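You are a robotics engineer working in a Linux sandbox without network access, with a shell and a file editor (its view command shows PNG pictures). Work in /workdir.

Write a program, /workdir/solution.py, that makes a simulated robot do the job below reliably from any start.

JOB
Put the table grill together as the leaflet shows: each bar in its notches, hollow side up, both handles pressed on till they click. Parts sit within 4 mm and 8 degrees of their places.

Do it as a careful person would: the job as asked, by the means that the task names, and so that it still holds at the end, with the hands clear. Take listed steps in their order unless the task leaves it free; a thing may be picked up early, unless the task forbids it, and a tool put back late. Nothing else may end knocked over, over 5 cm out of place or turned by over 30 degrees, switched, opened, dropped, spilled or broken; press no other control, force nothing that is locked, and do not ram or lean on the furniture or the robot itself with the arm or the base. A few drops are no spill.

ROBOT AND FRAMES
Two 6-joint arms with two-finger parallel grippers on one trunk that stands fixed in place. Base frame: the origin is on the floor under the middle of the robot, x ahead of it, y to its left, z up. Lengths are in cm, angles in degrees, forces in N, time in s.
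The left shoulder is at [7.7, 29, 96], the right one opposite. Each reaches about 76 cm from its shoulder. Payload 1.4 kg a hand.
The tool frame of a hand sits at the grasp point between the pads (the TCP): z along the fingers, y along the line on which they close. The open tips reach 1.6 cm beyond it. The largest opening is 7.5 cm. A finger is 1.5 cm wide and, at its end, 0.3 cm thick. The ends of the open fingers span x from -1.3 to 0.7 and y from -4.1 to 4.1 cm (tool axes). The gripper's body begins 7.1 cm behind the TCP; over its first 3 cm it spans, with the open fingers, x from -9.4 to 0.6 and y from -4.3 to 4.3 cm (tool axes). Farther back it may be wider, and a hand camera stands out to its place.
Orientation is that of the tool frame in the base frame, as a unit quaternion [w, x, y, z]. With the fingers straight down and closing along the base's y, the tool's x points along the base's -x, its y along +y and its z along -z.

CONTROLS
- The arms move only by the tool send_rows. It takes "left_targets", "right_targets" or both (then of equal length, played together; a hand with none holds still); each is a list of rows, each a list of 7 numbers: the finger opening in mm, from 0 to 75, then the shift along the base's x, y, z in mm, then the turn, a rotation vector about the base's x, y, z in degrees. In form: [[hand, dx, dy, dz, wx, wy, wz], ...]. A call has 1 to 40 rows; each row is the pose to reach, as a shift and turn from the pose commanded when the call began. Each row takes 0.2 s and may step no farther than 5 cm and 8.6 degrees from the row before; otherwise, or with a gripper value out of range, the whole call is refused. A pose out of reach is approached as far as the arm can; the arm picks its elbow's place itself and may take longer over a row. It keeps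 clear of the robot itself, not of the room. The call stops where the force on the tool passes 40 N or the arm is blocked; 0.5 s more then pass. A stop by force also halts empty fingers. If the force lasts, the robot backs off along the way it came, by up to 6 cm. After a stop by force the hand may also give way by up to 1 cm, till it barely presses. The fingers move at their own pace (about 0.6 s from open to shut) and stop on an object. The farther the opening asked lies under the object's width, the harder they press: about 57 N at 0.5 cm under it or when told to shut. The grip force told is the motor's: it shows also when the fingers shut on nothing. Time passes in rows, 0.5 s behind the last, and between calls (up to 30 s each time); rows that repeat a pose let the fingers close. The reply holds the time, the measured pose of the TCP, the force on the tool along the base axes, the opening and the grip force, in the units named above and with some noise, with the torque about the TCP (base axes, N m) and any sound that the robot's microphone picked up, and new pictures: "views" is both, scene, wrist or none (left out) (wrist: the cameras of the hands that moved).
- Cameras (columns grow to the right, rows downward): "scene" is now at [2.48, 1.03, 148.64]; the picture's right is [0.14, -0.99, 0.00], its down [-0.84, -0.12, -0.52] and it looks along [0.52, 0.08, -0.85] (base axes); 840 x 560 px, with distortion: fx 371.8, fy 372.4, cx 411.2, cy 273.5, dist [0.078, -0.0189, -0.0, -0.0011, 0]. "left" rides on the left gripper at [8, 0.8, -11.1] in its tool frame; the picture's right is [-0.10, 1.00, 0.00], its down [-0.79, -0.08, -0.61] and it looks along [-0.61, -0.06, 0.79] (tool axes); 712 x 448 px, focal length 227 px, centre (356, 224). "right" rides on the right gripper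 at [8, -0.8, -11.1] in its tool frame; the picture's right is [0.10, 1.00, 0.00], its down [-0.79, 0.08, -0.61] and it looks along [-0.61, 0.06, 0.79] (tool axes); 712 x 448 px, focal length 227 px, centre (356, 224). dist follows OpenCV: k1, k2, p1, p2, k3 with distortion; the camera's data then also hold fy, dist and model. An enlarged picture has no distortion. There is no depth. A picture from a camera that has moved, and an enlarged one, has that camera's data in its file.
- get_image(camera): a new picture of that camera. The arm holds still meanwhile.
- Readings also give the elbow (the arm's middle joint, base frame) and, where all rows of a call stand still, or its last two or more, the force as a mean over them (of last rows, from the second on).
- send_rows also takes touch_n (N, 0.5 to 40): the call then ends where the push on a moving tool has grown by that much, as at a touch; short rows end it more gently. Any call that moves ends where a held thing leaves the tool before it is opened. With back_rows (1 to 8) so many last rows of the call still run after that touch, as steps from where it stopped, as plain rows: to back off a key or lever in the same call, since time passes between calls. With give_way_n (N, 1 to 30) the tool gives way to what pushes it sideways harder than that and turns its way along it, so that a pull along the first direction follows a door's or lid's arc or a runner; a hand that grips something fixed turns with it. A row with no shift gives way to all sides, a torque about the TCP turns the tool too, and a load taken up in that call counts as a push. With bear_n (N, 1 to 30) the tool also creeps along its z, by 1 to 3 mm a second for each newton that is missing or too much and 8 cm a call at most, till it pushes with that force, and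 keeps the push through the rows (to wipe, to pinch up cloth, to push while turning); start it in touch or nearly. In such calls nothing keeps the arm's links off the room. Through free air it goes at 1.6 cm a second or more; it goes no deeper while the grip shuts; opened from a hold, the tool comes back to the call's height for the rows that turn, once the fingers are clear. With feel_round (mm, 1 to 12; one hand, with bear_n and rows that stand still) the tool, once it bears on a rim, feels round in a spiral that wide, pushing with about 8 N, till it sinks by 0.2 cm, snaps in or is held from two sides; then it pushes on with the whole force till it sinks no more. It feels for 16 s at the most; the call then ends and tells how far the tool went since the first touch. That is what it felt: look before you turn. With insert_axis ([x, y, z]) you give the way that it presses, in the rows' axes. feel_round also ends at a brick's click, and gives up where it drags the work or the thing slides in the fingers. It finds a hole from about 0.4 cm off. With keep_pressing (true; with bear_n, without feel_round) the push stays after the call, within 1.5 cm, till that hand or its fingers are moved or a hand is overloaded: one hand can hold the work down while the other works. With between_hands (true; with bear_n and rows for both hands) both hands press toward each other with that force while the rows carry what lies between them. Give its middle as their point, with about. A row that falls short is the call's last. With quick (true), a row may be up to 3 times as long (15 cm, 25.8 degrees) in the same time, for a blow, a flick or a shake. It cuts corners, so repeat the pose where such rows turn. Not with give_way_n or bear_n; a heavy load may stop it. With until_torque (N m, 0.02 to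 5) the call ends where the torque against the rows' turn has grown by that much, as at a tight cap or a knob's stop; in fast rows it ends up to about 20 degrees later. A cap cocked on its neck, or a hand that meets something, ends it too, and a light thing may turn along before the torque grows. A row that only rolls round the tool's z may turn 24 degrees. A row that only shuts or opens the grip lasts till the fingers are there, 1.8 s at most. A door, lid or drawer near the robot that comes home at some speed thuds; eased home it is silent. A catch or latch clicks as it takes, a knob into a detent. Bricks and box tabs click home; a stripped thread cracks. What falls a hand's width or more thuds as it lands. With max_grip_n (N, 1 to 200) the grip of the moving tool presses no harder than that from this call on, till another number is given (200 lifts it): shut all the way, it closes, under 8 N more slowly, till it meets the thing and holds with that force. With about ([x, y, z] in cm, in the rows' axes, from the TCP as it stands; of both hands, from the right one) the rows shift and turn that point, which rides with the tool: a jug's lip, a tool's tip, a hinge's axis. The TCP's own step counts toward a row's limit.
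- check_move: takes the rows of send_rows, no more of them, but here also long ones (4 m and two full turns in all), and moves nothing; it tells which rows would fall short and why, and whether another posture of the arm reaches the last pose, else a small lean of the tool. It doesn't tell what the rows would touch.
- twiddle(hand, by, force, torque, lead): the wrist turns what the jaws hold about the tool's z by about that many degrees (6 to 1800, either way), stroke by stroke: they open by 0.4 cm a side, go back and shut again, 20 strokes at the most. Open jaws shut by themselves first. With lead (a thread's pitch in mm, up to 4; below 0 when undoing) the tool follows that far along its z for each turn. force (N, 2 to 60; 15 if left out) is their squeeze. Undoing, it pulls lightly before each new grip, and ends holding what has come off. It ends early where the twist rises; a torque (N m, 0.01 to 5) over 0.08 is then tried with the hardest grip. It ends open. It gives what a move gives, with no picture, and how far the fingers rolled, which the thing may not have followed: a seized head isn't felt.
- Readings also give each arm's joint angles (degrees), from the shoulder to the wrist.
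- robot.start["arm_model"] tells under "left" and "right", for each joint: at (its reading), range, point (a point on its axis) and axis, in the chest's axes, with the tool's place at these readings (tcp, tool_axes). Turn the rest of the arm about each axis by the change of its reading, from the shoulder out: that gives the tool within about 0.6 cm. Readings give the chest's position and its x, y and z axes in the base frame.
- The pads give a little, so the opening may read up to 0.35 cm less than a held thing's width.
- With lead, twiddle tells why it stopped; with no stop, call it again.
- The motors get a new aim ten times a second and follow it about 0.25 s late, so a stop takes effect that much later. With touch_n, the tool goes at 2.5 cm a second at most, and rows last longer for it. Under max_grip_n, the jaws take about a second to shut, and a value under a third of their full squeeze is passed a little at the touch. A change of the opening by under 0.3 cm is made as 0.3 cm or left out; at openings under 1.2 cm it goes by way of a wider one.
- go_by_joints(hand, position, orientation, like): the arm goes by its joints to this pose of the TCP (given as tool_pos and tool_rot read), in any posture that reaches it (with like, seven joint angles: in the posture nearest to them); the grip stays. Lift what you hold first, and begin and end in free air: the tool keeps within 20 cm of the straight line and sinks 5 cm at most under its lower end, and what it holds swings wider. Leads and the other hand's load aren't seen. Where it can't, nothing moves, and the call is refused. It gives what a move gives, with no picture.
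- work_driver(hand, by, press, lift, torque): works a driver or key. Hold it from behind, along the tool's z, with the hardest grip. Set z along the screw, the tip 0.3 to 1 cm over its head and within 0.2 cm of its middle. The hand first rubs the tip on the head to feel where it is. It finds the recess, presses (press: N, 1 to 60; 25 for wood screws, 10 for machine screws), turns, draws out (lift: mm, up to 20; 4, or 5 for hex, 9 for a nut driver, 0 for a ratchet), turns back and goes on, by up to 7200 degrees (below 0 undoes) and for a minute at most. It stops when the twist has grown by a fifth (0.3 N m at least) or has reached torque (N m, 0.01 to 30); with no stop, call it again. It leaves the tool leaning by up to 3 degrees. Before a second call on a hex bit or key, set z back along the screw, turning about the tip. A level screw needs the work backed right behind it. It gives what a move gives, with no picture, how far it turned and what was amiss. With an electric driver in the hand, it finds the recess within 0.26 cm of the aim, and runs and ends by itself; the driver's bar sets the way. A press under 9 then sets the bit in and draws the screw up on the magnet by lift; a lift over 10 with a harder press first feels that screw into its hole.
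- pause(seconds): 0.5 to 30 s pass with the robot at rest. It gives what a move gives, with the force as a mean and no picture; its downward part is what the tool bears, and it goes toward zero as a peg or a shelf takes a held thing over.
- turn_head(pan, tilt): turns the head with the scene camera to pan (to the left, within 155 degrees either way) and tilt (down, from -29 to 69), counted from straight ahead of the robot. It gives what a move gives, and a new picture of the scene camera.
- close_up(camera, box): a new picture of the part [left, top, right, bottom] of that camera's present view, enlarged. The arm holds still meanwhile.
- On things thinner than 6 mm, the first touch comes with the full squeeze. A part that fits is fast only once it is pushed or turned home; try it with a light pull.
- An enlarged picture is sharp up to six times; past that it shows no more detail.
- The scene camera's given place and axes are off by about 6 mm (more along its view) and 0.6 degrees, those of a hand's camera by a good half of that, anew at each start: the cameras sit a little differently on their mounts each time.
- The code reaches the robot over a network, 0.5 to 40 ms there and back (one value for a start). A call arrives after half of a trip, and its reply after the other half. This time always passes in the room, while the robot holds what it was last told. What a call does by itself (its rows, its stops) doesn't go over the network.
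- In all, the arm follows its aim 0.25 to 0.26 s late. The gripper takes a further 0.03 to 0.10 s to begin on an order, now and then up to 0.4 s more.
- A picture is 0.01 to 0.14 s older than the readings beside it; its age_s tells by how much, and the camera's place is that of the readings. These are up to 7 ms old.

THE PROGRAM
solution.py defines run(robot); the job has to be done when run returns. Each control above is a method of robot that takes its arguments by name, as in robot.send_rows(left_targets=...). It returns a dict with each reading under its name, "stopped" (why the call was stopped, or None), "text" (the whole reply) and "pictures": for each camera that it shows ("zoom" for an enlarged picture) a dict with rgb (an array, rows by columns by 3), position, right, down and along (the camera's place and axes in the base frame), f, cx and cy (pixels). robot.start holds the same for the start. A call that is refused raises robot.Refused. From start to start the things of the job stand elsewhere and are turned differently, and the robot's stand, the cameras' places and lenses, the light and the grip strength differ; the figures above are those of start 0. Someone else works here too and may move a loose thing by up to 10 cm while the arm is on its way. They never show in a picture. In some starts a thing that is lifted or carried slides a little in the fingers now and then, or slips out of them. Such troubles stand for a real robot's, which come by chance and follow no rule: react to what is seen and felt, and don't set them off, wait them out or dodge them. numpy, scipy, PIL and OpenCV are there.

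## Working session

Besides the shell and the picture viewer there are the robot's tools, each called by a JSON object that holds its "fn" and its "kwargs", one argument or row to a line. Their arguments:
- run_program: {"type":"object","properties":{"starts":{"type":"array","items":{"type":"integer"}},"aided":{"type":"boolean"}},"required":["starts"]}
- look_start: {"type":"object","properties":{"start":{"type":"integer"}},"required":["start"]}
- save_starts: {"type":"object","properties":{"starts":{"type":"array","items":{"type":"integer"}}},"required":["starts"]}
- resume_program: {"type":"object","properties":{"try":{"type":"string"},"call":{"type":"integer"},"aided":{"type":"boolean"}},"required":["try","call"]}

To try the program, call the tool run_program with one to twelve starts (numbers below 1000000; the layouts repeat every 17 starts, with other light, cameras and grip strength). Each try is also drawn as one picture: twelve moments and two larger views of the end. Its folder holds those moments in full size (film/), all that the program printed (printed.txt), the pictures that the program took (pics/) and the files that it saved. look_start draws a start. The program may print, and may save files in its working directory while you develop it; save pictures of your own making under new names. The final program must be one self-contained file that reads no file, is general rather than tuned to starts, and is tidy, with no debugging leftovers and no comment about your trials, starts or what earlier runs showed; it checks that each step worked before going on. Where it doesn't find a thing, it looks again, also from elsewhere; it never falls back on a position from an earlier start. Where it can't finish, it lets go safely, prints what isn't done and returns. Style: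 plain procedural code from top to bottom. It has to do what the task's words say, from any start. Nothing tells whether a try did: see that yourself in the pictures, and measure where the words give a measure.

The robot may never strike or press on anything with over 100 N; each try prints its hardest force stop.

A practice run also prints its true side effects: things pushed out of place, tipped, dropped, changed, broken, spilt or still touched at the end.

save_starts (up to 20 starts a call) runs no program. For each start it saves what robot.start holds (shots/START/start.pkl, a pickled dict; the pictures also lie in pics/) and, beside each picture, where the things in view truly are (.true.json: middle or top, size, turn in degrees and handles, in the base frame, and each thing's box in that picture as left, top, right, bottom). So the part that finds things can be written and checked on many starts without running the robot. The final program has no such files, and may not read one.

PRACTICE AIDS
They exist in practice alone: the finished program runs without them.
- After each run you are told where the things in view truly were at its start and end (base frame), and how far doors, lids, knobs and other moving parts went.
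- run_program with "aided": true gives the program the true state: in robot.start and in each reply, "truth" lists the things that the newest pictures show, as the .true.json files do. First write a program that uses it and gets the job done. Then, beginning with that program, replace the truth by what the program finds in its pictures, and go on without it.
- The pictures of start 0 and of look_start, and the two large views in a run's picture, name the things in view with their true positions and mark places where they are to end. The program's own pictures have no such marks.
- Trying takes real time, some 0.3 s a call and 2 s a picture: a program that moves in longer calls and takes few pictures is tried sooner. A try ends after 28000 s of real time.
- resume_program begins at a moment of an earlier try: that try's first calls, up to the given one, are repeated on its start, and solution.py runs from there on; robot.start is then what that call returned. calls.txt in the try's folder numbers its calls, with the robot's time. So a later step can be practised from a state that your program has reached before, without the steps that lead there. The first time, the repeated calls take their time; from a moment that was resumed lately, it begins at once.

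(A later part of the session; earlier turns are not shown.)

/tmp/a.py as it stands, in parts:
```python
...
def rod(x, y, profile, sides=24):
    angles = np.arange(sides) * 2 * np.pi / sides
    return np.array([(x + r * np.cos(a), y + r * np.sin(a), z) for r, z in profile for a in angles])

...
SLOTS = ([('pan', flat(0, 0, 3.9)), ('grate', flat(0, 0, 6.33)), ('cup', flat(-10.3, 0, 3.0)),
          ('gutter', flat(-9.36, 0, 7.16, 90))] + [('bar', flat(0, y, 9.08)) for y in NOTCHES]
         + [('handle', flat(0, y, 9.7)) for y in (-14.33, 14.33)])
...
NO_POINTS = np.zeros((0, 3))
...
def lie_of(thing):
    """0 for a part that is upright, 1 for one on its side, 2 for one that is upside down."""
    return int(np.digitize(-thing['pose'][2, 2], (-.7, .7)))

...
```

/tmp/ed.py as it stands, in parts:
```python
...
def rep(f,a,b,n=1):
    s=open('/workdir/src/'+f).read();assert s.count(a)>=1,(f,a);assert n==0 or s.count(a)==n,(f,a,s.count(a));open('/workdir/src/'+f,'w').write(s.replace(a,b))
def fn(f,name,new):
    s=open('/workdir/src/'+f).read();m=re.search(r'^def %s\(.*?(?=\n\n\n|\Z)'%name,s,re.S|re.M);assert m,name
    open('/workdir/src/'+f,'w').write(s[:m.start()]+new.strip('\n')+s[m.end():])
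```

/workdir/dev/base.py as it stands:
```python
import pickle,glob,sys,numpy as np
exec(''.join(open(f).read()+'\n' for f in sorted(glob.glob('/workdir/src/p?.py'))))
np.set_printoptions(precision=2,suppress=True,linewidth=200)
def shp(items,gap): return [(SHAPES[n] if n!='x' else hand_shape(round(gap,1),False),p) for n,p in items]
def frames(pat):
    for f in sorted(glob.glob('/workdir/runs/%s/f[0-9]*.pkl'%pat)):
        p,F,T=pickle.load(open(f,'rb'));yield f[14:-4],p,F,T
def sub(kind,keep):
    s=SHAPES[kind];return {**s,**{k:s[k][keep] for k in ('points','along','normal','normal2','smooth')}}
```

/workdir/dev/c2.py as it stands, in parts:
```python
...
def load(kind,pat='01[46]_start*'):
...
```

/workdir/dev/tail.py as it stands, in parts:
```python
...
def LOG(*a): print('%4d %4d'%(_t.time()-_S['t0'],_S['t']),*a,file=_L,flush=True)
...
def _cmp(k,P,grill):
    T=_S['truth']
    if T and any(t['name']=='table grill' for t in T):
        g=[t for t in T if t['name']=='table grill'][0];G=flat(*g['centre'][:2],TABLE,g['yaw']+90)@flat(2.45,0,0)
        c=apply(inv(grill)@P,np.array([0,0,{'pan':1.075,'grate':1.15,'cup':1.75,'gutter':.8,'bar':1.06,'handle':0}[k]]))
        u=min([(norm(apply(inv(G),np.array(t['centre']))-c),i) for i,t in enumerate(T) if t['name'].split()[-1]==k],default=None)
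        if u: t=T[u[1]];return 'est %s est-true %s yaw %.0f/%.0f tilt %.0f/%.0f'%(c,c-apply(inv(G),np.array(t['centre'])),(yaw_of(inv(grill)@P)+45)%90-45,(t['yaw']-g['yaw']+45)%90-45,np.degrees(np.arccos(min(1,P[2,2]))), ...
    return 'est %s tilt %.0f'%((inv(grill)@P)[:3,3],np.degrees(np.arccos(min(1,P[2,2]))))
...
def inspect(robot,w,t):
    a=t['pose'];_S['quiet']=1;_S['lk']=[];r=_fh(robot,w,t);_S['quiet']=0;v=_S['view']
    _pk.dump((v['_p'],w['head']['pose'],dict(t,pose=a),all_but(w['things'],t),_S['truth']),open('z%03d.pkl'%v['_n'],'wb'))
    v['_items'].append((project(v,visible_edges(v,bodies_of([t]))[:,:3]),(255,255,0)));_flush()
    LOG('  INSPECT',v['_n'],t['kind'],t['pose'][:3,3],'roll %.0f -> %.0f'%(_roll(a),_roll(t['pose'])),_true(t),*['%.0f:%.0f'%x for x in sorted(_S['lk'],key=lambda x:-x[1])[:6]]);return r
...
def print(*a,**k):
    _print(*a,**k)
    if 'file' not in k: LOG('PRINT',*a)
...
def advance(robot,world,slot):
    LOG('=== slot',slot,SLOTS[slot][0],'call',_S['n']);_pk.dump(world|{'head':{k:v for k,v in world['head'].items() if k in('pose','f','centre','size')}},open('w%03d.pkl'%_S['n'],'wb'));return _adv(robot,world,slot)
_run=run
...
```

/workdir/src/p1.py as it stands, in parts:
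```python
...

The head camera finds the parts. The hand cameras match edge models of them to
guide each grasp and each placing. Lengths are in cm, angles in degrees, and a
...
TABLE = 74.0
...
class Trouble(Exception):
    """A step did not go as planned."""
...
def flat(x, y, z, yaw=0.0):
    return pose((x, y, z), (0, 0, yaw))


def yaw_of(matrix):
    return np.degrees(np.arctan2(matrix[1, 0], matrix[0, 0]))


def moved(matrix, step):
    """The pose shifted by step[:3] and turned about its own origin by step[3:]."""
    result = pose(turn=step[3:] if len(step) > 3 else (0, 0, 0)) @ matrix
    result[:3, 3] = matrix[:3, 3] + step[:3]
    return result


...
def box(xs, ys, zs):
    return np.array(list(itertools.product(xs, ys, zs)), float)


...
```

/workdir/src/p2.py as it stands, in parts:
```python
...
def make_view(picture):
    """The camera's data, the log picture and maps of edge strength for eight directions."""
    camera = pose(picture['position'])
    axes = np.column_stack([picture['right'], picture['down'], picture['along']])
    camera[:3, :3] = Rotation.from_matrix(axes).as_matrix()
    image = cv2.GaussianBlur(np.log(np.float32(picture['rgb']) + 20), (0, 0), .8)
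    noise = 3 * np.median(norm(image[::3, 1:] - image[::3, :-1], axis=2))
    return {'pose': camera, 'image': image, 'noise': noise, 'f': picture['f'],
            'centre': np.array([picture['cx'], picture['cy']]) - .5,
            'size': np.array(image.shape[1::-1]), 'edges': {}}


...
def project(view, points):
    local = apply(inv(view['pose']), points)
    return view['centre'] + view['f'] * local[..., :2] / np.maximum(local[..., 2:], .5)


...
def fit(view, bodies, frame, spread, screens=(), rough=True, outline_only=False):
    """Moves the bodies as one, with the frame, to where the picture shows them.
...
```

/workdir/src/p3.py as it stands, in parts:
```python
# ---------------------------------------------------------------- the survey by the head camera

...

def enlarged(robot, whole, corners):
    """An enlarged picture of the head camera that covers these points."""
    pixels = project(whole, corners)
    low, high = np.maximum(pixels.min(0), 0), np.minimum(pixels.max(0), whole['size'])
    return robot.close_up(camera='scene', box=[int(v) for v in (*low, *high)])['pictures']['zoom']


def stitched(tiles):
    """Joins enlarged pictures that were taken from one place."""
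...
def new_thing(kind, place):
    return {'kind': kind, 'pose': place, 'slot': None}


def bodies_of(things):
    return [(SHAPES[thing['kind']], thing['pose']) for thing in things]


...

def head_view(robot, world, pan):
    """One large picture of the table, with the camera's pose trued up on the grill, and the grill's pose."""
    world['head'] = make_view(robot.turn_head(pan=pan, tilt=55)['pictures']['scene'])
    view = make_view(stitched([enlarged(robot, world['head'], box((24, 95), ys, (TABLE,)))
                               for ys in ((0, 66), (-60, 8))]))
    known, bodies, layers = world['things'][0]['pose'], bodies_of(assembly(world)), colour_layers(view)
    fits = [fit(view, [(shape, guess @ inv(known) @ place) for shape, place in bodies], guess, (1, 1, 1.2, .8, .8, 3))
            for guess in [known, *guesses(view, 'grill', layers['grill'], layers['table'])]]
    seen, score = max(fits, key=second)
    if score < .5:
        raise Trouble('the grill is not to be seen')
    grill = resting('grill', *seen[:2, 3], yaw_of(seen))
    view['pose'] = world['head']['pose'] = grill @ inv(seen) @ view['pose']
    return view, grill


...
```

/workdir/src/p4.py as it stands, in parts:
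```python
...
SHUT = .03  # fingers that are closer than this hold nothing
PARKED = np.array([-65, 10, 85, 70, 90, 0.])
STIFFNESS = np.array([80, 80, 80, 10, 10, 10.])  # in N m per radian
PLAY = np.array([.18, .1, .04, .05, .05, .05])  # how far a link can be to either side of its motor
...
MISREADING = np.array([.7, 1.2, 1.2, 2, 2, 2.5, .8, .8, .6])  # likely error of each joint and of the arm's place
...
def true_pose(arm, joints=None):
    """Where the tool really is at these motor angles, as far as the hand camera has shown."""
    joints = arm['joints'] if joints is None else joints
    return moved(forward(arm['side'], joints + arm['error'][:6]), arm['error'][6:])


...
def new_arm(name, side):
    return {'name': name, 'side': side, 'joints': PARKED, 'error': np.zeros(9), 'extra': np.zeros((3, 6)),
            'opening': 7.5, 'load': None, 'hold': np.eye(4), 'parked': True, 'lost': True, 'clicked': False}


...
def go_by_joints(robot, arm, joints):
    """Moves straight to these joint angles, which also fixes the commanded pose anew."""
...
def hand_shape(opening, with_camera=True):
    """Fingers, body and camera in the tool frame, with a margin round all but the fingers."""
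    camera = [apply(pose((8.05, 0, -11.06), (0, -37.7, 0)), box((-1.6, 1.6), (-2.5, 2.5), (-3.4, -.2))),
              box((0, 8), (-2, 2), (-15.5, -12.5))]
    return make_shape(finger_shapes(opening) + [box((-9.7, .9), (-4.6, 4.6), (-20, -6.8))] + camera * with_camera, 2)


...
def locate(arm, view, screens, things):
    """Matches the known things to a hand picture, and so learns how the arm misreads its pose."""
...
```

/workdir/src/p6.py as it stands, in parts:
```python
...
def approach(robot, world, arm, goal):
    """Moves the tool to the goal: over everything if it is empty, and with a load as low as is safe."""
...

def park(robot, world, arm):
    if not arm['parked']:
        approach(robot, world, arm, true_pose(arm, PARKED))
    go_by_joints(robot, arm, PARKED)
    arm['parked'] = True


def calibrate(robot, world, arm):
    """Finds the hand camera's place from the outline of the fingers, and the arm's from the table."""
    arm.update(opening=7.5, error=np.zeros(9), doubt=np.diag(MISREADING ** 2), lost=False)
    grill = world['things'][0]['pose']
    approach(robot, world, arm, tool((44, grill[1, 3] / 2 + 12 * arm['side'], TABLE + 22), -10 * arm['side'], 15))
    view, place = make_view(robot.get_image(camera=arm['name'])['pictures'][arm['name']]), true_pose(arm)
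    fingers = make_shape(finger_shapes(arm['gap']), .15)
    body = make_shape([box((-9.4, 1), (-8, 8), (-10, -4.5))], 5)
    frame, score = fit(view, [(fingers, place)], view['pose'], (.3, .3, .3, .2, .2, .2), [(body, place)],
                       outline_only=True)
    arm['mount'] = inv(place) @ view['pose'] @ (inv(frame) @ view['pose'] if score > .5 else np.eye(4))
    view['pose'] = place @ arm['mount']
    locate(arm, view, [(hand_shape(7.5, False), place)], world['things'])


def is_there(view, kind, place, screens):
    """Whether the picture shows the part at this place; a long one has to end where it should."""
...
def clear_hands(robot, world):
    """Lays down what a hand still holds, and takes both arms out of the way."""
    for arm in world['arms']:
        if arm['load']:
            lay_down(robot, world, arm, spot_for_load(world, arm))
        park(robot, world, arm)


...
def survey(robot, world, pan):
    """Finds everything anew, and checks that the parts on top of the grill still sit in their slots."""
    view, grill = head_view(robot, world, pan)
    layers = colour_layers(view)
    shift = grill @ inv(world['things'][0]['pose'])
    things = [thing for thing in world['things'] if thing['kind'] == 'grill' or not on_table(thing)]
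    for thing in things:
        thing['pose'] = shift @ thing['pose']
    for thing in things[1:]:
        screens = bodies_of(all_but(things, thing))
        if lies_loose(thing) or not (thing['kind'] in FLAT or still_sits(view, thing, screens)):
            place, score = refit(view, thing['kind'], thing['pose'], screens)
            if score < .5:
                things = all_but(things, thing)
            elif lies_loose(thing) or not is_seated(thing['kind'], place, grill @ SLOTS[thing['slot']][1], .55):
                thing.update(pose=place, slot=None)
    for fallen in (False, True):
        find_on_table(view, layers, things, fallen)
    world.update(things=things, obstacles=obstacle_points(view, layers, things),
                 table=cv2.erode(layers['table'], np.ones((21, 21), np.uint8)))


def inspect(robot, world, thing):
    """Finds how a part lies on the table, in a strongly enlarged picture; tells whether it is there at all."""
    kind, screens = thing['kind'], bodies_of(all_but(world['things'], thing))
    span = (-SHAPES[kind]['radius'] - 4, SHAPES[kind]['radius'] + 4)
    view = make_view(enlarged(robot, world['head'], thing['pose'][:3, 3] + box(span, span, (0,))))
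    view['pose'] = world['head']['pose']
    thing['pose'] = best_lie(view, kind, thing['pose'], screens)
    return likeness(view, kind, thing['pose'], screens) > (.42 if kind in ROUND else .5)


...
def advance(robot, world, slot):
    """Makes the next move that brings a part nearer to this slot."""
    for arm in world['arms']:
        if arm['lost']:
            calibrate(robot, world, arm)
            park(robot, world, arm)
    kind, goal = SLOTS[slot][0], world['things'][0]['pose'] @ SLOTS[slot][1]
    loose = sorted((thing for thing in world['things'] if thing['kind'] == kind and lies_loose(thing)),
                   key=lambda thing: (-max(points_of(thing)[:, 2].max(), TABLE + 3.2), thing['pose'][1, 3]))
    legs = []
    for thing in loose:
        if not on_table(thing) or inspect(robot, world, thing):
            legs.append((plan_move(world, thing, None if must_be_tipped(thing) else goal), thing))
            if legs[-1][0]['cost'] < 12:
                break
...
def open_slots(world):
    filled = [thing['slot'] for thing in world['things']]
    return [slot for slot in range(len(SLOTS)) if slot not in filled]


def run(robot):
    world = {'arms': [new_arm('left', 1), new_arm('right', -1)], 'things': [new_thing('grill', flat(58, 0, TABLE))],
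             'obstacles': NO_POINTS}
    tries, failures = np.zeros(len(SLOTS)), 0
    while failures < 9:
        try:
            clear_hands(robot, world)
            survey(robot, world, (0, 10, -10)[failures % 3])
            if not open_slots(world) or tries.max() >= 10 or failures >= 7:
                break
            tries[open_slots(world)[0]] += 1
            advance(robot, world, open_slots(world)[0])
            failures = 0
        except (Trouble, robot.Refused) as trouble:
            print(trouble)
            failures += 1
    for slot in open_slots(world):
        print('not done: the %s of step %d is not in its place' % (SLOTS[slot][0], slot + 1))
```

```bash
cd /workdir && python - <<'P'
import pickle,numpy as np,cv2
ims=[]
for k in (83,1047,1063,1065,1074,1083):
    p=pickle.load(open(f'shots/{k}/start.pkl','rb'))['pictures']['scene']
    d=np.array([45,0,80])-p['position'];u=p['cx']+p['f']*(d@p['right'])/(d@p['along']);v=p['cy']+p['f']*(d@p['down'])/(d@p['along'])
    r=p['f']*.42;s=500/(2*r)
    M=np.array([[s,0,250-s*u],[0,s,225-s*v]]);im=cv2.warpAffine(np.ascontiguousarray(p['rgb'][:,:,::-1]),M,(500,450),flags=cv2.INTER_CUBIC)
    cv2.putText(im,str(k),(5,20),0,.7,(0,255,255),2);ims.append(im)
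cv2.imwrite('pics/o1.png',np.vstack([np.hstack(ims[:3]),np.hstack(ims[3:])]))
P
```

```text
(no output)
```

View /workdir/pics/o1.png

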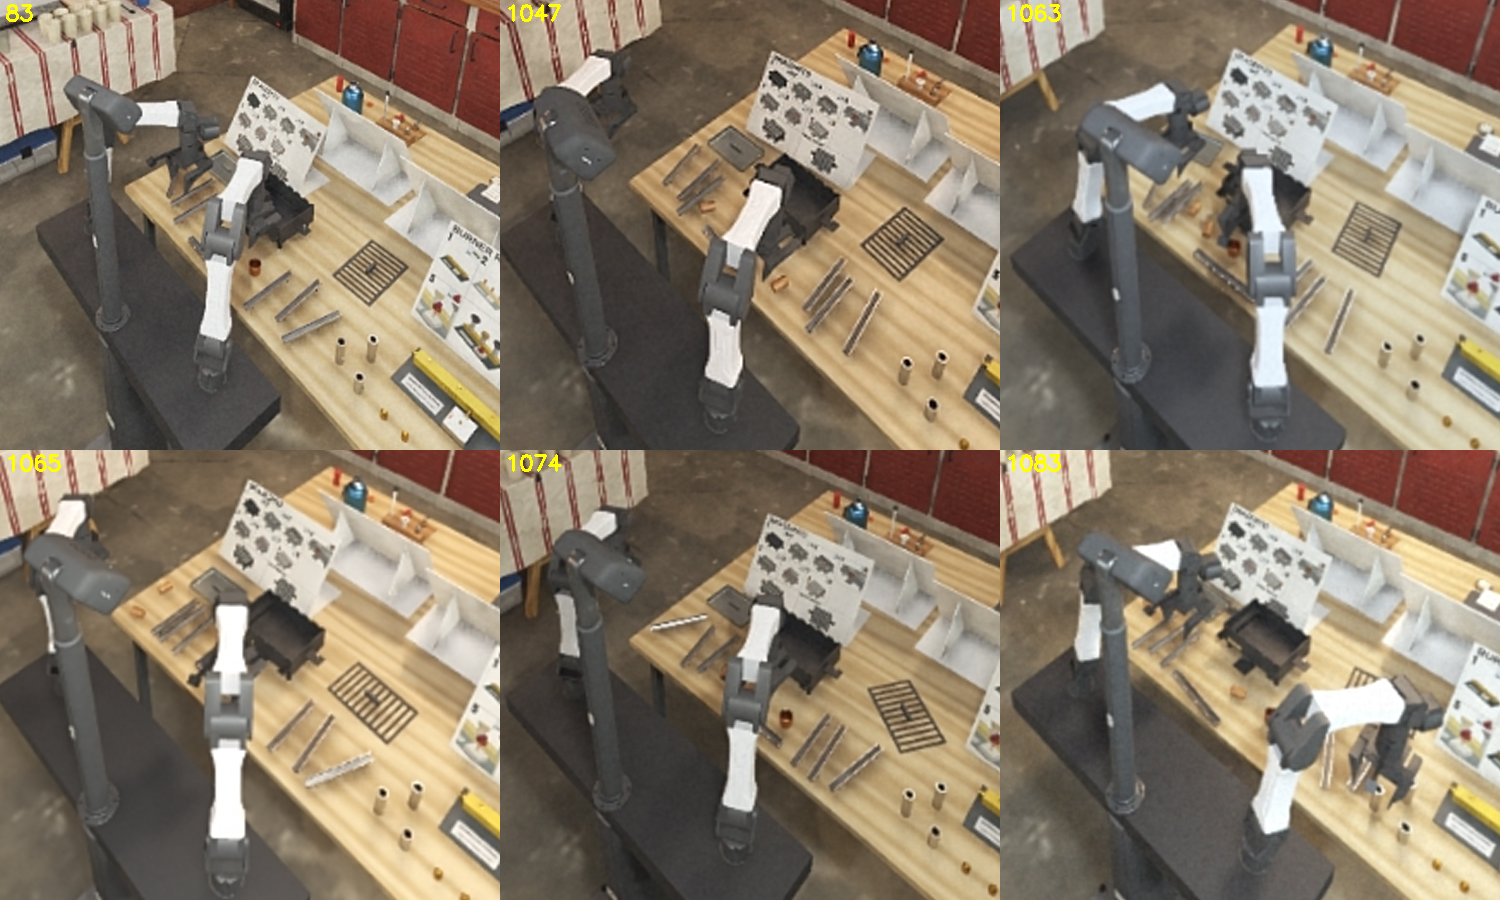

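```bash
cd /workdir && cp -r src src_old9 && python - <<'P'
exec(open('/workdir/dev/ed.py').read())
rep('p1.py','''The head camera finds the parts.''','''The scene camera finds the parts.''')
rep('p2.py',''''centre': np.array([picture['cx'], picture['cy']]) - .5,
''',''''centre': np.array([picture['cx'], picture['cy']]) - .5, 'distortion': picture.get('dist', (0, 0))[:2],
''')
rep('p3.py','the survey by the head camera','the survey of the table')
fn('p3.py','enlarged','''def enlarged(robot, whole, corners):
    """An enlarged picture of the scene camera that covers these points."""
    offsets = project(whole, corners) - whole['centre']
    squares = (offsets ** 2).sum(1, keepdims=True) / whole['f'] ** 2
    pixels = whole['centre'] + offsets * (1 + whole['distortion'][0] * squares + whole['distortion'][1] * squares ** 2)
    low, high = np.maximum(pixels.min(0), 0), np.minimum(pixels.max(0), whole['size'])
    return robot.close_up(camera='scene', box=[int(v) for v in (*low, *high)])['pictures']['zoom']
''')
rep('p3.py','''def head_view(robot, world, pan):''','''def scene_view(robot, world, pan):''')
rep('p3.py','''    world['head'] = make_view(robot.turn_head(pan=pan, tilt=55)['pictures']['scene'])
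    view = make_view(stitched([enlarged(robot, world['head'], box((24, 95), ys, (TABLE,)))
                               for ys in ((0, 66), (-60, 8))]))
''','''    if world['has_head']:
        world['scene'] = make_view(robot.turn_head(pan=pan, tilt=55)['pictures']['scene'])
    view = make_view(stitched([enlarged(robot, world['scene'], box((24, 95), ys, (TABLE,)))
                               for ys in ((0, 66), (-60, 8))]))
    view['pose'] = world['scene']['pose']
''')
rep('p3.py',"view['pose'] = world['head']['pose'] = grill","view['pose'] = world['scene']['pose'] = grill")
rep('p4.py','''PARKED = np.array([-65, 10, 85, 70, 90, 0.])
''','''PARKED = np.array([-65, 10, 85, 70, 90, 0.])  # out of the view of a camera on the head
STOWED = np.array([-130, 22, 80, 60, 90, 0.])  # and of one that is fixed behind the robot
''')
fn('p6.py','park','''def park(robot, world, arm):
    rest = PARKED if world['has_head'] else STOWED
    if 'command' not in arm:
        go_by_joints(robot, arm, PARKED)
    if not arm['parked']:
        approach(robot, world, arm, true_pose(arm, rest))
    go_by_joints(robot, arm, rest)
    arm['parked'] = True


def anchor(world, view, screens):
    """Shifts the whole survey to where a hand picture shows it, as a far camera can misplace it by centimetres."""
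    grill, fits = world['things'][0]['pose'], []
    for start in box((-3, 0, 3), (-3, 0, 3), (0,)):
        bodies = [(shape, moved(place, start)) for shape, place in bodies_of(world['things'])]
        fits.append(fit(view, bodies, moved(grill, start), (1.5, 1.5, 1, 2, 2, 2), screens))
    seen, score = max(fits, key=second)
    if score < .5:
        raise Trouble('the hand camera does not show what the scene camera does')
    for item in [*world['things'], world['scene']]:
        item['pose'] = moved(item['pose'], (seen - grill)[:3, 3] * (1, 1, 0))
    world['anchored'] = True
''')
rep('p6.py','''    view['pose'] = place @ arm['mount']
    locate(arm, view, [(hand_shape(7.5, False), place)], world['things'])
''','''    view['pose'], screens = place @ arm['mount'], [(hand_shape(7.5, False), place)]
    if not world['anchored']:
        anchor(world, view, screens)
    locate(arm, view, screens, world['things'])
    arm['lost'] = False
''')
rep('p6.py','''doubt=np.diag(MISREADING ** 2), lost=False)''','''doubt=np.diag(MISREADING ** 2))''')
rep('p6.py','view, grill = head_view(','view, grill = scene_view(')
rep('p6.py',"enlarged(robot, world['head'],","enlarged(robot, world['scene'],")
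rep('p6.py',"view['pose'] = world['head']['pose']","view['pose'] = world['scene']['pose']")
rep('p6.py','''    for arm in world['arms']:
        if arm['lost']:
            calibrate(robot, world, arm)
            park(robot, world, arm)
    kind, goal = SLOTS''','''    kind, goal = SLOTS''')
fn('p6.py','run','''def run(robot):
    has_head = 'head pan, tilt' in robot.start
    world = {'arms': [new_arm('left', 1), new_arm('right', -1)], 'things': [new_thing('grill', flat(58, 0, TABLE))],
             'obstacles': NO_POINTS, 'scene': make_view(robot.start['pictures']['scene']),
             'has_head': has_head, 'anchored': has_head}
    tries, failures = np.zeros(len(SLOTS)), 0
    while failures < 9:
        try:
            clear_hands(robot, world)
            survey(robot, world, (0, 10, -10)[failures % 3])
            if not open_slots(world) or tries.max() >= 10 or failures >= 7:
                break
            lost = [arm for arm in world['arms'] if arm['lost']]
            for arm in lost:
                calibrate(robot, world, arm)
                park(robot, world, arm)
            if not lost:
                tries[open_slots(world)[0]] += 1
                advance(robot, world, open_slots(world)[0])
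                failures = 0
        except (Trouble, robot.Refused) as trouble:
            print(trouble)
            failures += 1
    for slot in open_slots(world):
        print('not done: the %s of step %d is not in its place' % (SLOTS[slot][0], slot + 1))
''')
P
sed -i "s/w\['head'\]/w['scene']/g; s/world|{'head':{k:v for k,v in world\['head'\]/world|{'scene':{k:v for k,v in world['scene']/" dev/tail.py; grep -n "head" dev/tail.py | cut -c1-120
cat > dev/x_surv.py <<'P'
_S['keep']=1
def advance(robot,world,slot):
    for t in world['things'][1:]:
        ok=inspect(robot,world,t);LOG('CHECK',t['kind'],ok,lie_of(t),_cmp(t['kind'],t['pose'],world['things'][0]['pose']))
    LOG('GRILL',world['things'][0]['pose'][:2,3],yaw_of(world['things'][0]['pose']),'obst',len(world['obstacles']))
    raise SystemExit
_run2=run
def run(robot):
    try: _run2(robot)
    except SystemExit: pass
P
./mk.sh "$(cat dev/x_surv.py)"
```

```text
116:            if 'truth' in r and n in('get_image','turn_head'): _S['truth']=r['truth']
1704 solution.py
```

{"fn": "run_program", "kwargs": {
  "starts": [83,1047,1063]
}}

```text
start 83: the program ran to its end; ended at 95 s after 40 calls; force stops 0; side effects: none; picture: runs/044_start83/film.png
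truly, at the start (base frame, cm): table grill middle [56.9, 4.4, 79.2], turned -90.0 degrees; ash pan middle [62.3, 34.1, 75.1], turned -89.0 degrees; coal grate middle [69.0, -29.7, 75.1], turned -178.0 degrees; grease cup middle [40.7, -6.9, 75.8], turned 102.0 degrees; grease gutter middle [31.6, 5.5, 74.8], turned -93.0 degrees; grill bar middle [41.5, 24.5, 75.0], turned -90.0 degrees; grill bar middle [44.9, 31.6, 75.0], turned -90.0 degrees; grill bar middle [43.9, 42.0, 75.0], turned 131.0 degrees; grill bar middle [39.1, -15.2, 75.0], turned -91.0 degrees; grill bar middle [43.7, -23.4, 75.0], turned -87.0 degrees; grill bar middle [40.6, -31.5, 75.0], turned -104.0 degrees; wooden handle middle [39.8, 14.5, 75.5], turned -77.0 degrees; wooden handle middle [39.5, 4.5, 75.5], turned -27.0 degrees; long mixer tube middle [40.0, -42.0, 77.7], turned -90.0 degrees; long mixer tube middle [47.0, -47.0, 77.7], turned -90.0 degrees
truly, at the end (base frame, cm): table grill middle [56.9, 4.4, 79.2], turned -90.0 degrees; ash pan middle [62.3, 34.1, 75.1], turned -89.0 degrees; coal grate middle [69.0, -29.7, 75.1], turned -178.0 degrees; grease cup middle [40.7, -6.9, 75.8], turned 102.0 degrees; grease gutter middle [31.6, 5.5, 74.8], turned -93.0 degrees; grill bar middle [41.5, 24.5, 75.0], turned -90.0 degrees; grill bar middle [44.9, 31.6, 75.0], turned -90.0 degrees; grill bar middle [43.9, 42.0, 75.0], turned 131.0 degrees; grill bar middle [39.1, -15.2, 75.0], turned -91.0 degrees; grill bar middle [43.7, -23.4, 75.0], turned -87.0 degrees; grill bar middle [40.6, -31.5, 75.0], turned -104.0 degrees; wooden handle middle [39.8, 14.5, 75.5], turned -77.0 degrees; wooden handle middle [39.5, 4.5, 75.5], turned -27.0 degrees

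start 1047: the program ran to its end; ended at 88 s after 40 calls; force stops 0; side effects: none; picture: runs/044_start1047/film.png
truly, at the start (base frame, cm): table grill middle [59.6, -3.5, 79.2], turned -91.0 degrees; ash pan middle [66.5, 26.0, 75.1], turned -91.0 degrees; coal grate middle [76.3, -32.9, 75.1], turned -6.0 degrees; grease cup middle [44.5, -4.0, 75.8], turned 44.0 degrees; grease gutter middle [37.2, 0.7, 74.8], turned -97.0 degrees; grill bar middle [48.9, 33.6, 75.0], turned -77.0 degrees; grill bar middle [45.4, 19.9, 75.0], turned -91.0 degrees; grill bar middle [48.8, 24.6, 75.0], turned -85.0 degrees; grill bar middle [49.8, -25.2, 75.0], turned -87.0 degrees; grill bar middle [46.5, -29.5, 75.0], turned -90.0 degrees; grill bar middle [48.8, -38.0, 75.0], turned -82.0 degrees; wooden handle middle [43.3, 15.3, 75.5], turned -29.0 degrees; wooden handle middle [41.0, -16.5, 75.5], turned 162.0 degrees; long mixer tube middle [45.0, -52.0, 77.7], turned -90.0 degrees
truly, at the end (base frame, cm): table grill middle [59.6, -3.5, 79.2], turned -91.0 degrees; ash pan middle [66.5, 26.0, 75.1], turned -91.0 degrees; coal grate middle [76.3, -32.9, 75.1], turned -6.0 degrees; grease cup middle [44.5, -4.0, 75.8], turned 44.0 degrees; grease gutter middle [37.2, 0.7, 74.8], turned -97.0 degrees; grill bar middle [48.9, 33.6, 75.0], turned -77.0 degrees; grill bar middle [45.4, 19.9, 75.0], turned -91.0 degrees; grill bar middle [48.8, 24.6, 75.0], turned -85.0 degrees; grill bar middle [49.8, -25.2, 75.0], turned -87.0 degrees; grill bar middle [46.5, -29.5, 75.0], turned -90.0 degrees; grill bar middle [48.8, -38.0, 75.0], turned -82.0 degrees; wooden handle middle [43.3, 15.3, 75.5], turned -29.0 degrees; wooden handle middle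 [41.0, -16.5, 75.5], turned 162.0 degrees

start 1063: the program ran to its end; ended at 99 s after 39 calls; force stops 0; side effects: none; picture: runs/044_start1063/film.png
truly, at the start (base frame, cm): table grill middle [55.0, 5.0, 79.2], turned -90.0 degrees; ash pan middle [61.3, 36.9, 75.1], turned -79.0 degrees; coal grate middle [69.1, -23.7, 75.1], turned -173.0 degrees; grease cup middle [38.8, 2.9, 75.8], turned -156.0 degrees; grease gutter middle [31.2, 0.6, 74.8], turned -89.0 degrees; grill bar middle [41.5, 24.5, 75.0], turned -90.0 degrees; grill bar middle [39.3, 28.1, 75.0], turned -90.0 degrees; grill bar middle [40.2, 35.5, 75.0], turned -68.0 degrees; grill bar middle [41.7, -14.8, 75.0], turned -97.0 degrees; grill bar middle [39.4, -20.2, 75.0], turned -94.0 degrees; grill bar middle [41.8, -29.5, 75.0], turned -81.0 degrees; wooden handle middle [41.7, 20.1, 75.5], turned -173.0 degrees; wooden handle middle [39.0, 12.6, 75.5], turned -156.0 degrees; long mixer tube middle [40.0, -42.0, 77.7], turned -90.0 degrees
truly, at the end (base frame, cm): table grill middle [55.0, 5.0, 79.2], turned -90.0 degrees; ash pan middle [61.3, 36.9, 75.1], turned -79.0 degrees; coal grate middle [69.1, -23.7, 75.1], turned -173.0 degrees; grease cup middle [38.8, 2.9, 75.8], turned -156.0 degrees; grease gutter middle [31.2, 0.6, 74.8], turned -89.0 degrees; grill bar middle [41.5, 24.5, 75.0], turned -90.0 degrees; grill bar middle [39.3, 28.1, 75.0], turned -90.0 degrees; grill bar middle [40.2, 35.5, 75.0], turned -68.0 degrees; grill bar middle [41.7, -14.8, 75.0], turned -97.0 degrees; grill bar middle [39.4, -20.2, 75.0], turned -94.0 degrees; grill bar middle [41.8, -29.5, 75.0], turned -81.0 degrees; wooden handle middle [41.7, 20.1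, 75.5], turned -173.0 degrees; wooden handle middle [39.0, 12.6, 75.5], turned -156.0 degrees
```

```bash
cd /workdir; for s in 83 1047 1063; do echo "== $s"; grep -E "fit grill|table|FALLEN|GRILL|locate|PRINT|##" runs/044_start$s/log.txt | cut -c11-260 | sed -E 's/ +/ /g' | awk '!/fit grill 1[23]/ || ++c%3==0'; grep CHECK runs/044_start$s/log.txt | awk '{printf "%s:%s%s ", $4,$5,($6?"/lie"$6:"")}'; echo; done; ls runs/044_start1063/*.jpg | head -8 | xargs -n1 basename | tr '\n' ' '
```

```text
== 83
 v006 fit grill 1 0.72 1420 [ 0.36 2.61 -1.9 -0.4 0.54 0.02]
 v006 fit grill 1 0.72 1429 [ 1.36 1.36 -1.91 -0.4 0.55 0.01]
table gri(58,3,0) cup(40,-9,-1) han(39,13,-167 r88) pan(61,32,1) bar(39,-33,166) bar(43,-25,2) bar(38,-17,-1) han(38,3,-117 r88) gra(68,-32,92) gut(30,4,86) bar(44,30,0) bar(40,23,-0) bar(43,40,41) 
 v010 fit grill 13 0.75 4273 [ 4.16 -1.25 0.19 -0.41 0.15 0.68]
 v010 fit grill 13 0.75 4310 [ 1.16 -1.25 0.2 -0.41 0.16 0.69]
 v010 fit grill 13 0.75 4277 [-1.84 -1.26 0.2 -0.41 0.14 0.69]
 locate [ 0.05 0.03 -0.17 0.42 -0.16 -0.69] err [ 0.07 0.11 0.06 -0.19 0.28 -0.71 -0.03 -0.03 -0.07]
 locate [-0.07 0.34 0.08 1.71 -1.32 -2.88] err [-0.11 -0.34 -0.08 -1.31 -0.16 2.92 -0.58 -0.12 -0.25]
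 v028 fit grill 1 0.72 1402 [-0.01 -0. -0. 0.02 0.04 0.04]
 v028 fit grill 1 0.72 1400 [0. 0.08 0.02 0.02 0.01 0.02]
table gri(60,4,0) cup(41,-7,2) pan(63,34,2) han(40,15,-167 r88) bar(41,-32,166) bar(44,-23,2) han(40,5,-118 r88) bar(39,-15,-1) gut(32,6,86) gra(69,-30,92) bar(45,32,0) bar(42,24,-0) MISSING bar
FALLEN gri(60,4,0) bar(44,42,41) 
GRILL [59.5 4.33] 0.021999012716733855 obst 8198
cup:True pan:True handle:True/lie1 bar:True bar:True handle:True/lie1 bar:True gutter:True grate:True bar:True bar:True bar:True 
== 1047
 v006 fit grill 1 0.77 1360 [ 4.19 -2.35 -0.12 0.13 0.11 -1.28]
 v006 fit grill 1 0.77 1357 [-0.04 -0.09 -0.15 0.13 0.09 -1.28]
table gri(62,-2,-1) pan(67,27,-1) cup(45,-3,-3) han(41,-15,71 r88) bar(45,21,-0) bar(47,-28,0) bar(49,-37,8) bar(49,26,6) gut(37,2,83) bar(50,-24,3) han(43,17,-119 r89) gra(77,-32,84) bar(49,35,13) 
 v011 fit grill 13 0.78 4404 [ 1.55 -4.34 -0.62 -1.4 3.16 -0.34]
 v011 fit grill 13 0.78 4435 [-1.46 -4.34 -0.62 -1.41 3.15 -0.33]
 v011 fit grill 13 0.78 4419 [-4.46 -4.34 -0.62 -1.41 3.16 -0.33]
 locate [-1.3 -0.65 0.01 1.41 -3.14 0.33] err [ 0.73 -0.7 0.17 -1.6 2.87 0.32 -1.97 -0.61 -0.48]
 locate [-1.45 -0.36 -0.26 1.41 1.83 -5.22] err [-0.42 -0.19 0.55 1.06 -0.82 5.15 -0.8 -0.43 -0.11]
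 v028 fit grill 1 0.77 1375 [ 0.02 0.02 -0.03 -0.02 -0.02 0.02]
 v028 fit grill 1 0.77 1373 [-0. -0.18 -0.01 -0.02 0. -1.25]
 v028 fit grill 1 0.12 1682 [ 0.83 -0.06 -1.12 -0.2 -1.11 0.2 ]
table gri(61,-4,-1) pan(65,26,-1) cup(43,-4,2) han(40,-17,71 r88) bar(48,-38,8) bar(45,-30,0) bar(44,20,-0) bar(47,24,6) gut(36,0,83) bar(49,-25,3) han(42,15,-118 r89) gra(75,-33,84) bar(47,33,13) 
GRILL [60.76 -3.67] -1.2550761822087162 obst 10440
pan:True cup:True handle:True/lie1 bar:True bar:True bar:True bar:True gutter:True bar:True handle:True/lie1 grate:True bar:True 
== 1063
 v006 fit grill 1 0.72 1329 [ 0.2 3.56 -0.65 -0.28 0.13 -0.22]
 v006 fit grill 1 0.72 1311 [ 0.49 0.33 -0.7 -0.26 0.06 -0.2 ]
table gri(58,4,-0) han(40,11,113 r89) han(42,19,97 r89) cup(39,2,1) bar(40,-22,176) bar(42,-16,173) bar(42,23,-0) bar(40,27,-0) gut(32,-1,90) bar(42,-31,8) gra(70,-25,97) pan(62,36,11) MISSING bar
FALLEN gri(58,4,-0) bar(68,-58,91 r-127) 
 v010 fit grill 13 0.78 4373 [ 2.57 -1.94 0.47 0.49 -0.86 -0.91]
 v010 fit grill 13 0.78 4373 [-0.43 -1.94 0.47 0.49 -0.87 -0.92]
 v010 fit grill 13 0.78 4417 [-3.44 -1.94 0.47 0.51 -0.84 -0.91]
 locate [ 0.17 -0.03 -0.34 -0.49 0.87 0.92] err [-0.15 0.38 0.11 0.16 -0.58 0.94 0.32 0.05 -0.02]
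 locate [ 0.1 -0.26 -0.2 0.37 0.31 2.46] err [-0.02 0.11 0.07 -0.25 -1.05 -2.3 0.13 -0.38 -0.09]
 v028 fit grill 1 0.73 1317 [-0.02 -0.02 -0. -0.01 0.04 -0. ]
 v028 fit grill 1 0.72 1322 [ 0.08 -0.1 -0.04 0. -0.01 -0.18]
table gri(58,5,-0) han(39,12,113 r89) han(42,20,97 r88) cup(39,3,-1) bar(39,-21,176) bar(42,-15,173) bar(42,24,-0) bar(40,28,-0) gut(31,0,90) bar(42,-30,8) gra(69,-24,97) pan(62,37,11) MISSING bar
FALLEN gri(58,5,-0) MISSING bar
GRILL [57.79 4.63] -0.20169777304052688 obst 14027
handle:True/lie1 handle:True/lie1 cup:True bar:True bar:True bar:True bar:True gutter:True bar:True grate:True pan:True 
v006.jpg v010.jpg v019.jpg v028.jpg v029.jpg v030.jpg v031.jpg v032.jpg 
```

```bash
cd /workdir && python - <<'P'
import cv2,numpy as np
a=[cv2.imread(f'runs/044_start{s}/v028.jpg') for s in (83,1063)]
print([x.shape for x in a]);h=min(x.shape[0] for x in a)
cv2.imwrite('pics/o1.png',np.hstack([cv2.resize(x,None,fx=760/x.shape[0],fy=760/x.shape[0],interpolation=cv2.INTER_AREA) for x in a]))
P
ls runs/044_start83/pics | head -20 | tr '\n' ' '; cat runs/044_start83/pics/00[5-6]*zoom.json | cut -c1-300
```

```text
[(1079, 1443, 3), (1005, 1440, 3)]
000_left.json 000_left.png 000_right.json 000_right.png 000_scene.json 000_scene.png 006_zoom.json 006_zoom.png 007_zoom.json 007_zoom.png 013_left.json 013_left.png 026_right.json 026_right.png 036_zoom.json 036_zoom.png 037_zoom.json 037_zoom.png 038_zoom.json 038_zoom.png {"position": [-51.82, -107.18, 234.09], "right": [0.7686, -0.6398, 0.0], "down": [-0.2756, -0.3311, -0.9024], "along": [0.5773, 0.6936, -0.4308], "f": 1888.3, "cx": 455.7, "cy": -316.1, "age_s": 0.049}
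```

View /workdir/pics/o1.png

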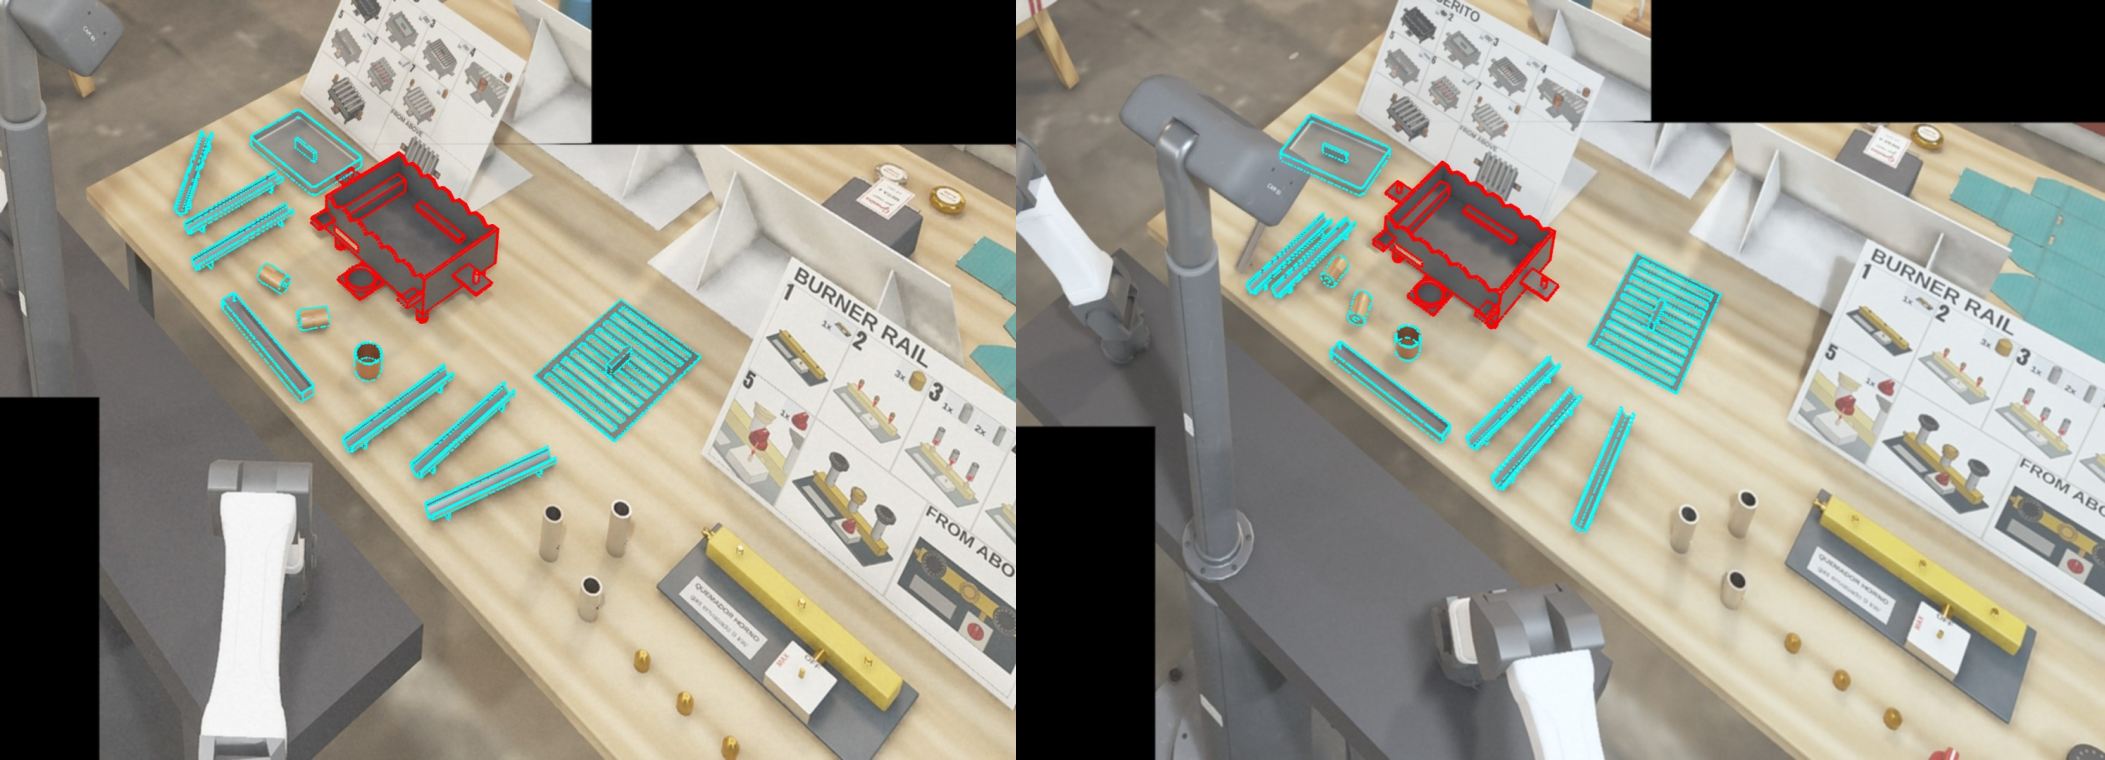

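```bash
cd /workdir && cat > dev/headfit.py <<'P'
exec(open('/workdir/dev/base.py').read())
import json,glob,pickle
solids=[box((-6,4),(-10,10),(146,156)),rod(-2,0,[(3,90),(3,150)],8)]
import sys
if len(sys.argv)>1: solids=eval(sys.argv[1])
ims=[]
for s in (83,1047,1063):
    f=sorted(glob.glob(f'/workdir/runs/044_start{s}/pics/00[67]_zoom.png'))[0]
    p=json.load(open(f[:-3]+'json'));im=cv2.imread(f);p['rgb']=im[:,:,::-1];v=make_view(p)
    im=cv2.copyMakeBorder(im,100,0,150,0,cv2.BORDER_CONSTANT)
    for so in solids: cv2.polylines(im,[cv2.convexHull(np.int32(project(v,so)+(150,100)))],True,(0,0,255),1)
    ims.append(im[:600,:520])
cv2.imwrite('/workdir/pics/o1.png',np.hstack(ims))
P
python dev/headfit.py
```

```text
(no output)
```

View /workdir/pics/o1.png

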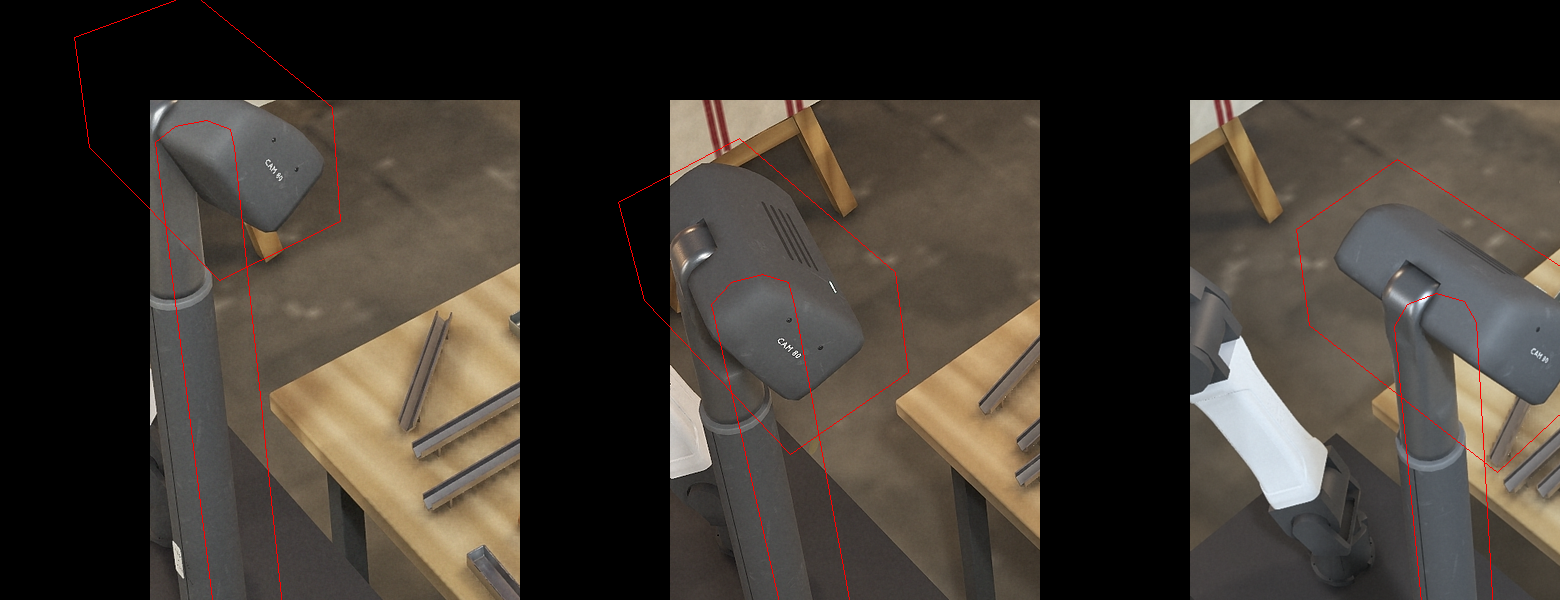

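```bash
cd /workdir && sed -i 's/im\[:600,:520\]/im[50:520,:620]/' dev/headfit.py && python dev/headfit.py "[box((-4.5,3.5),(-9.5,9.5),(149,156.5)),rod(-4,0,[(3.4,90),(3.4,154)],8)]"
```

```text
(no output)
```

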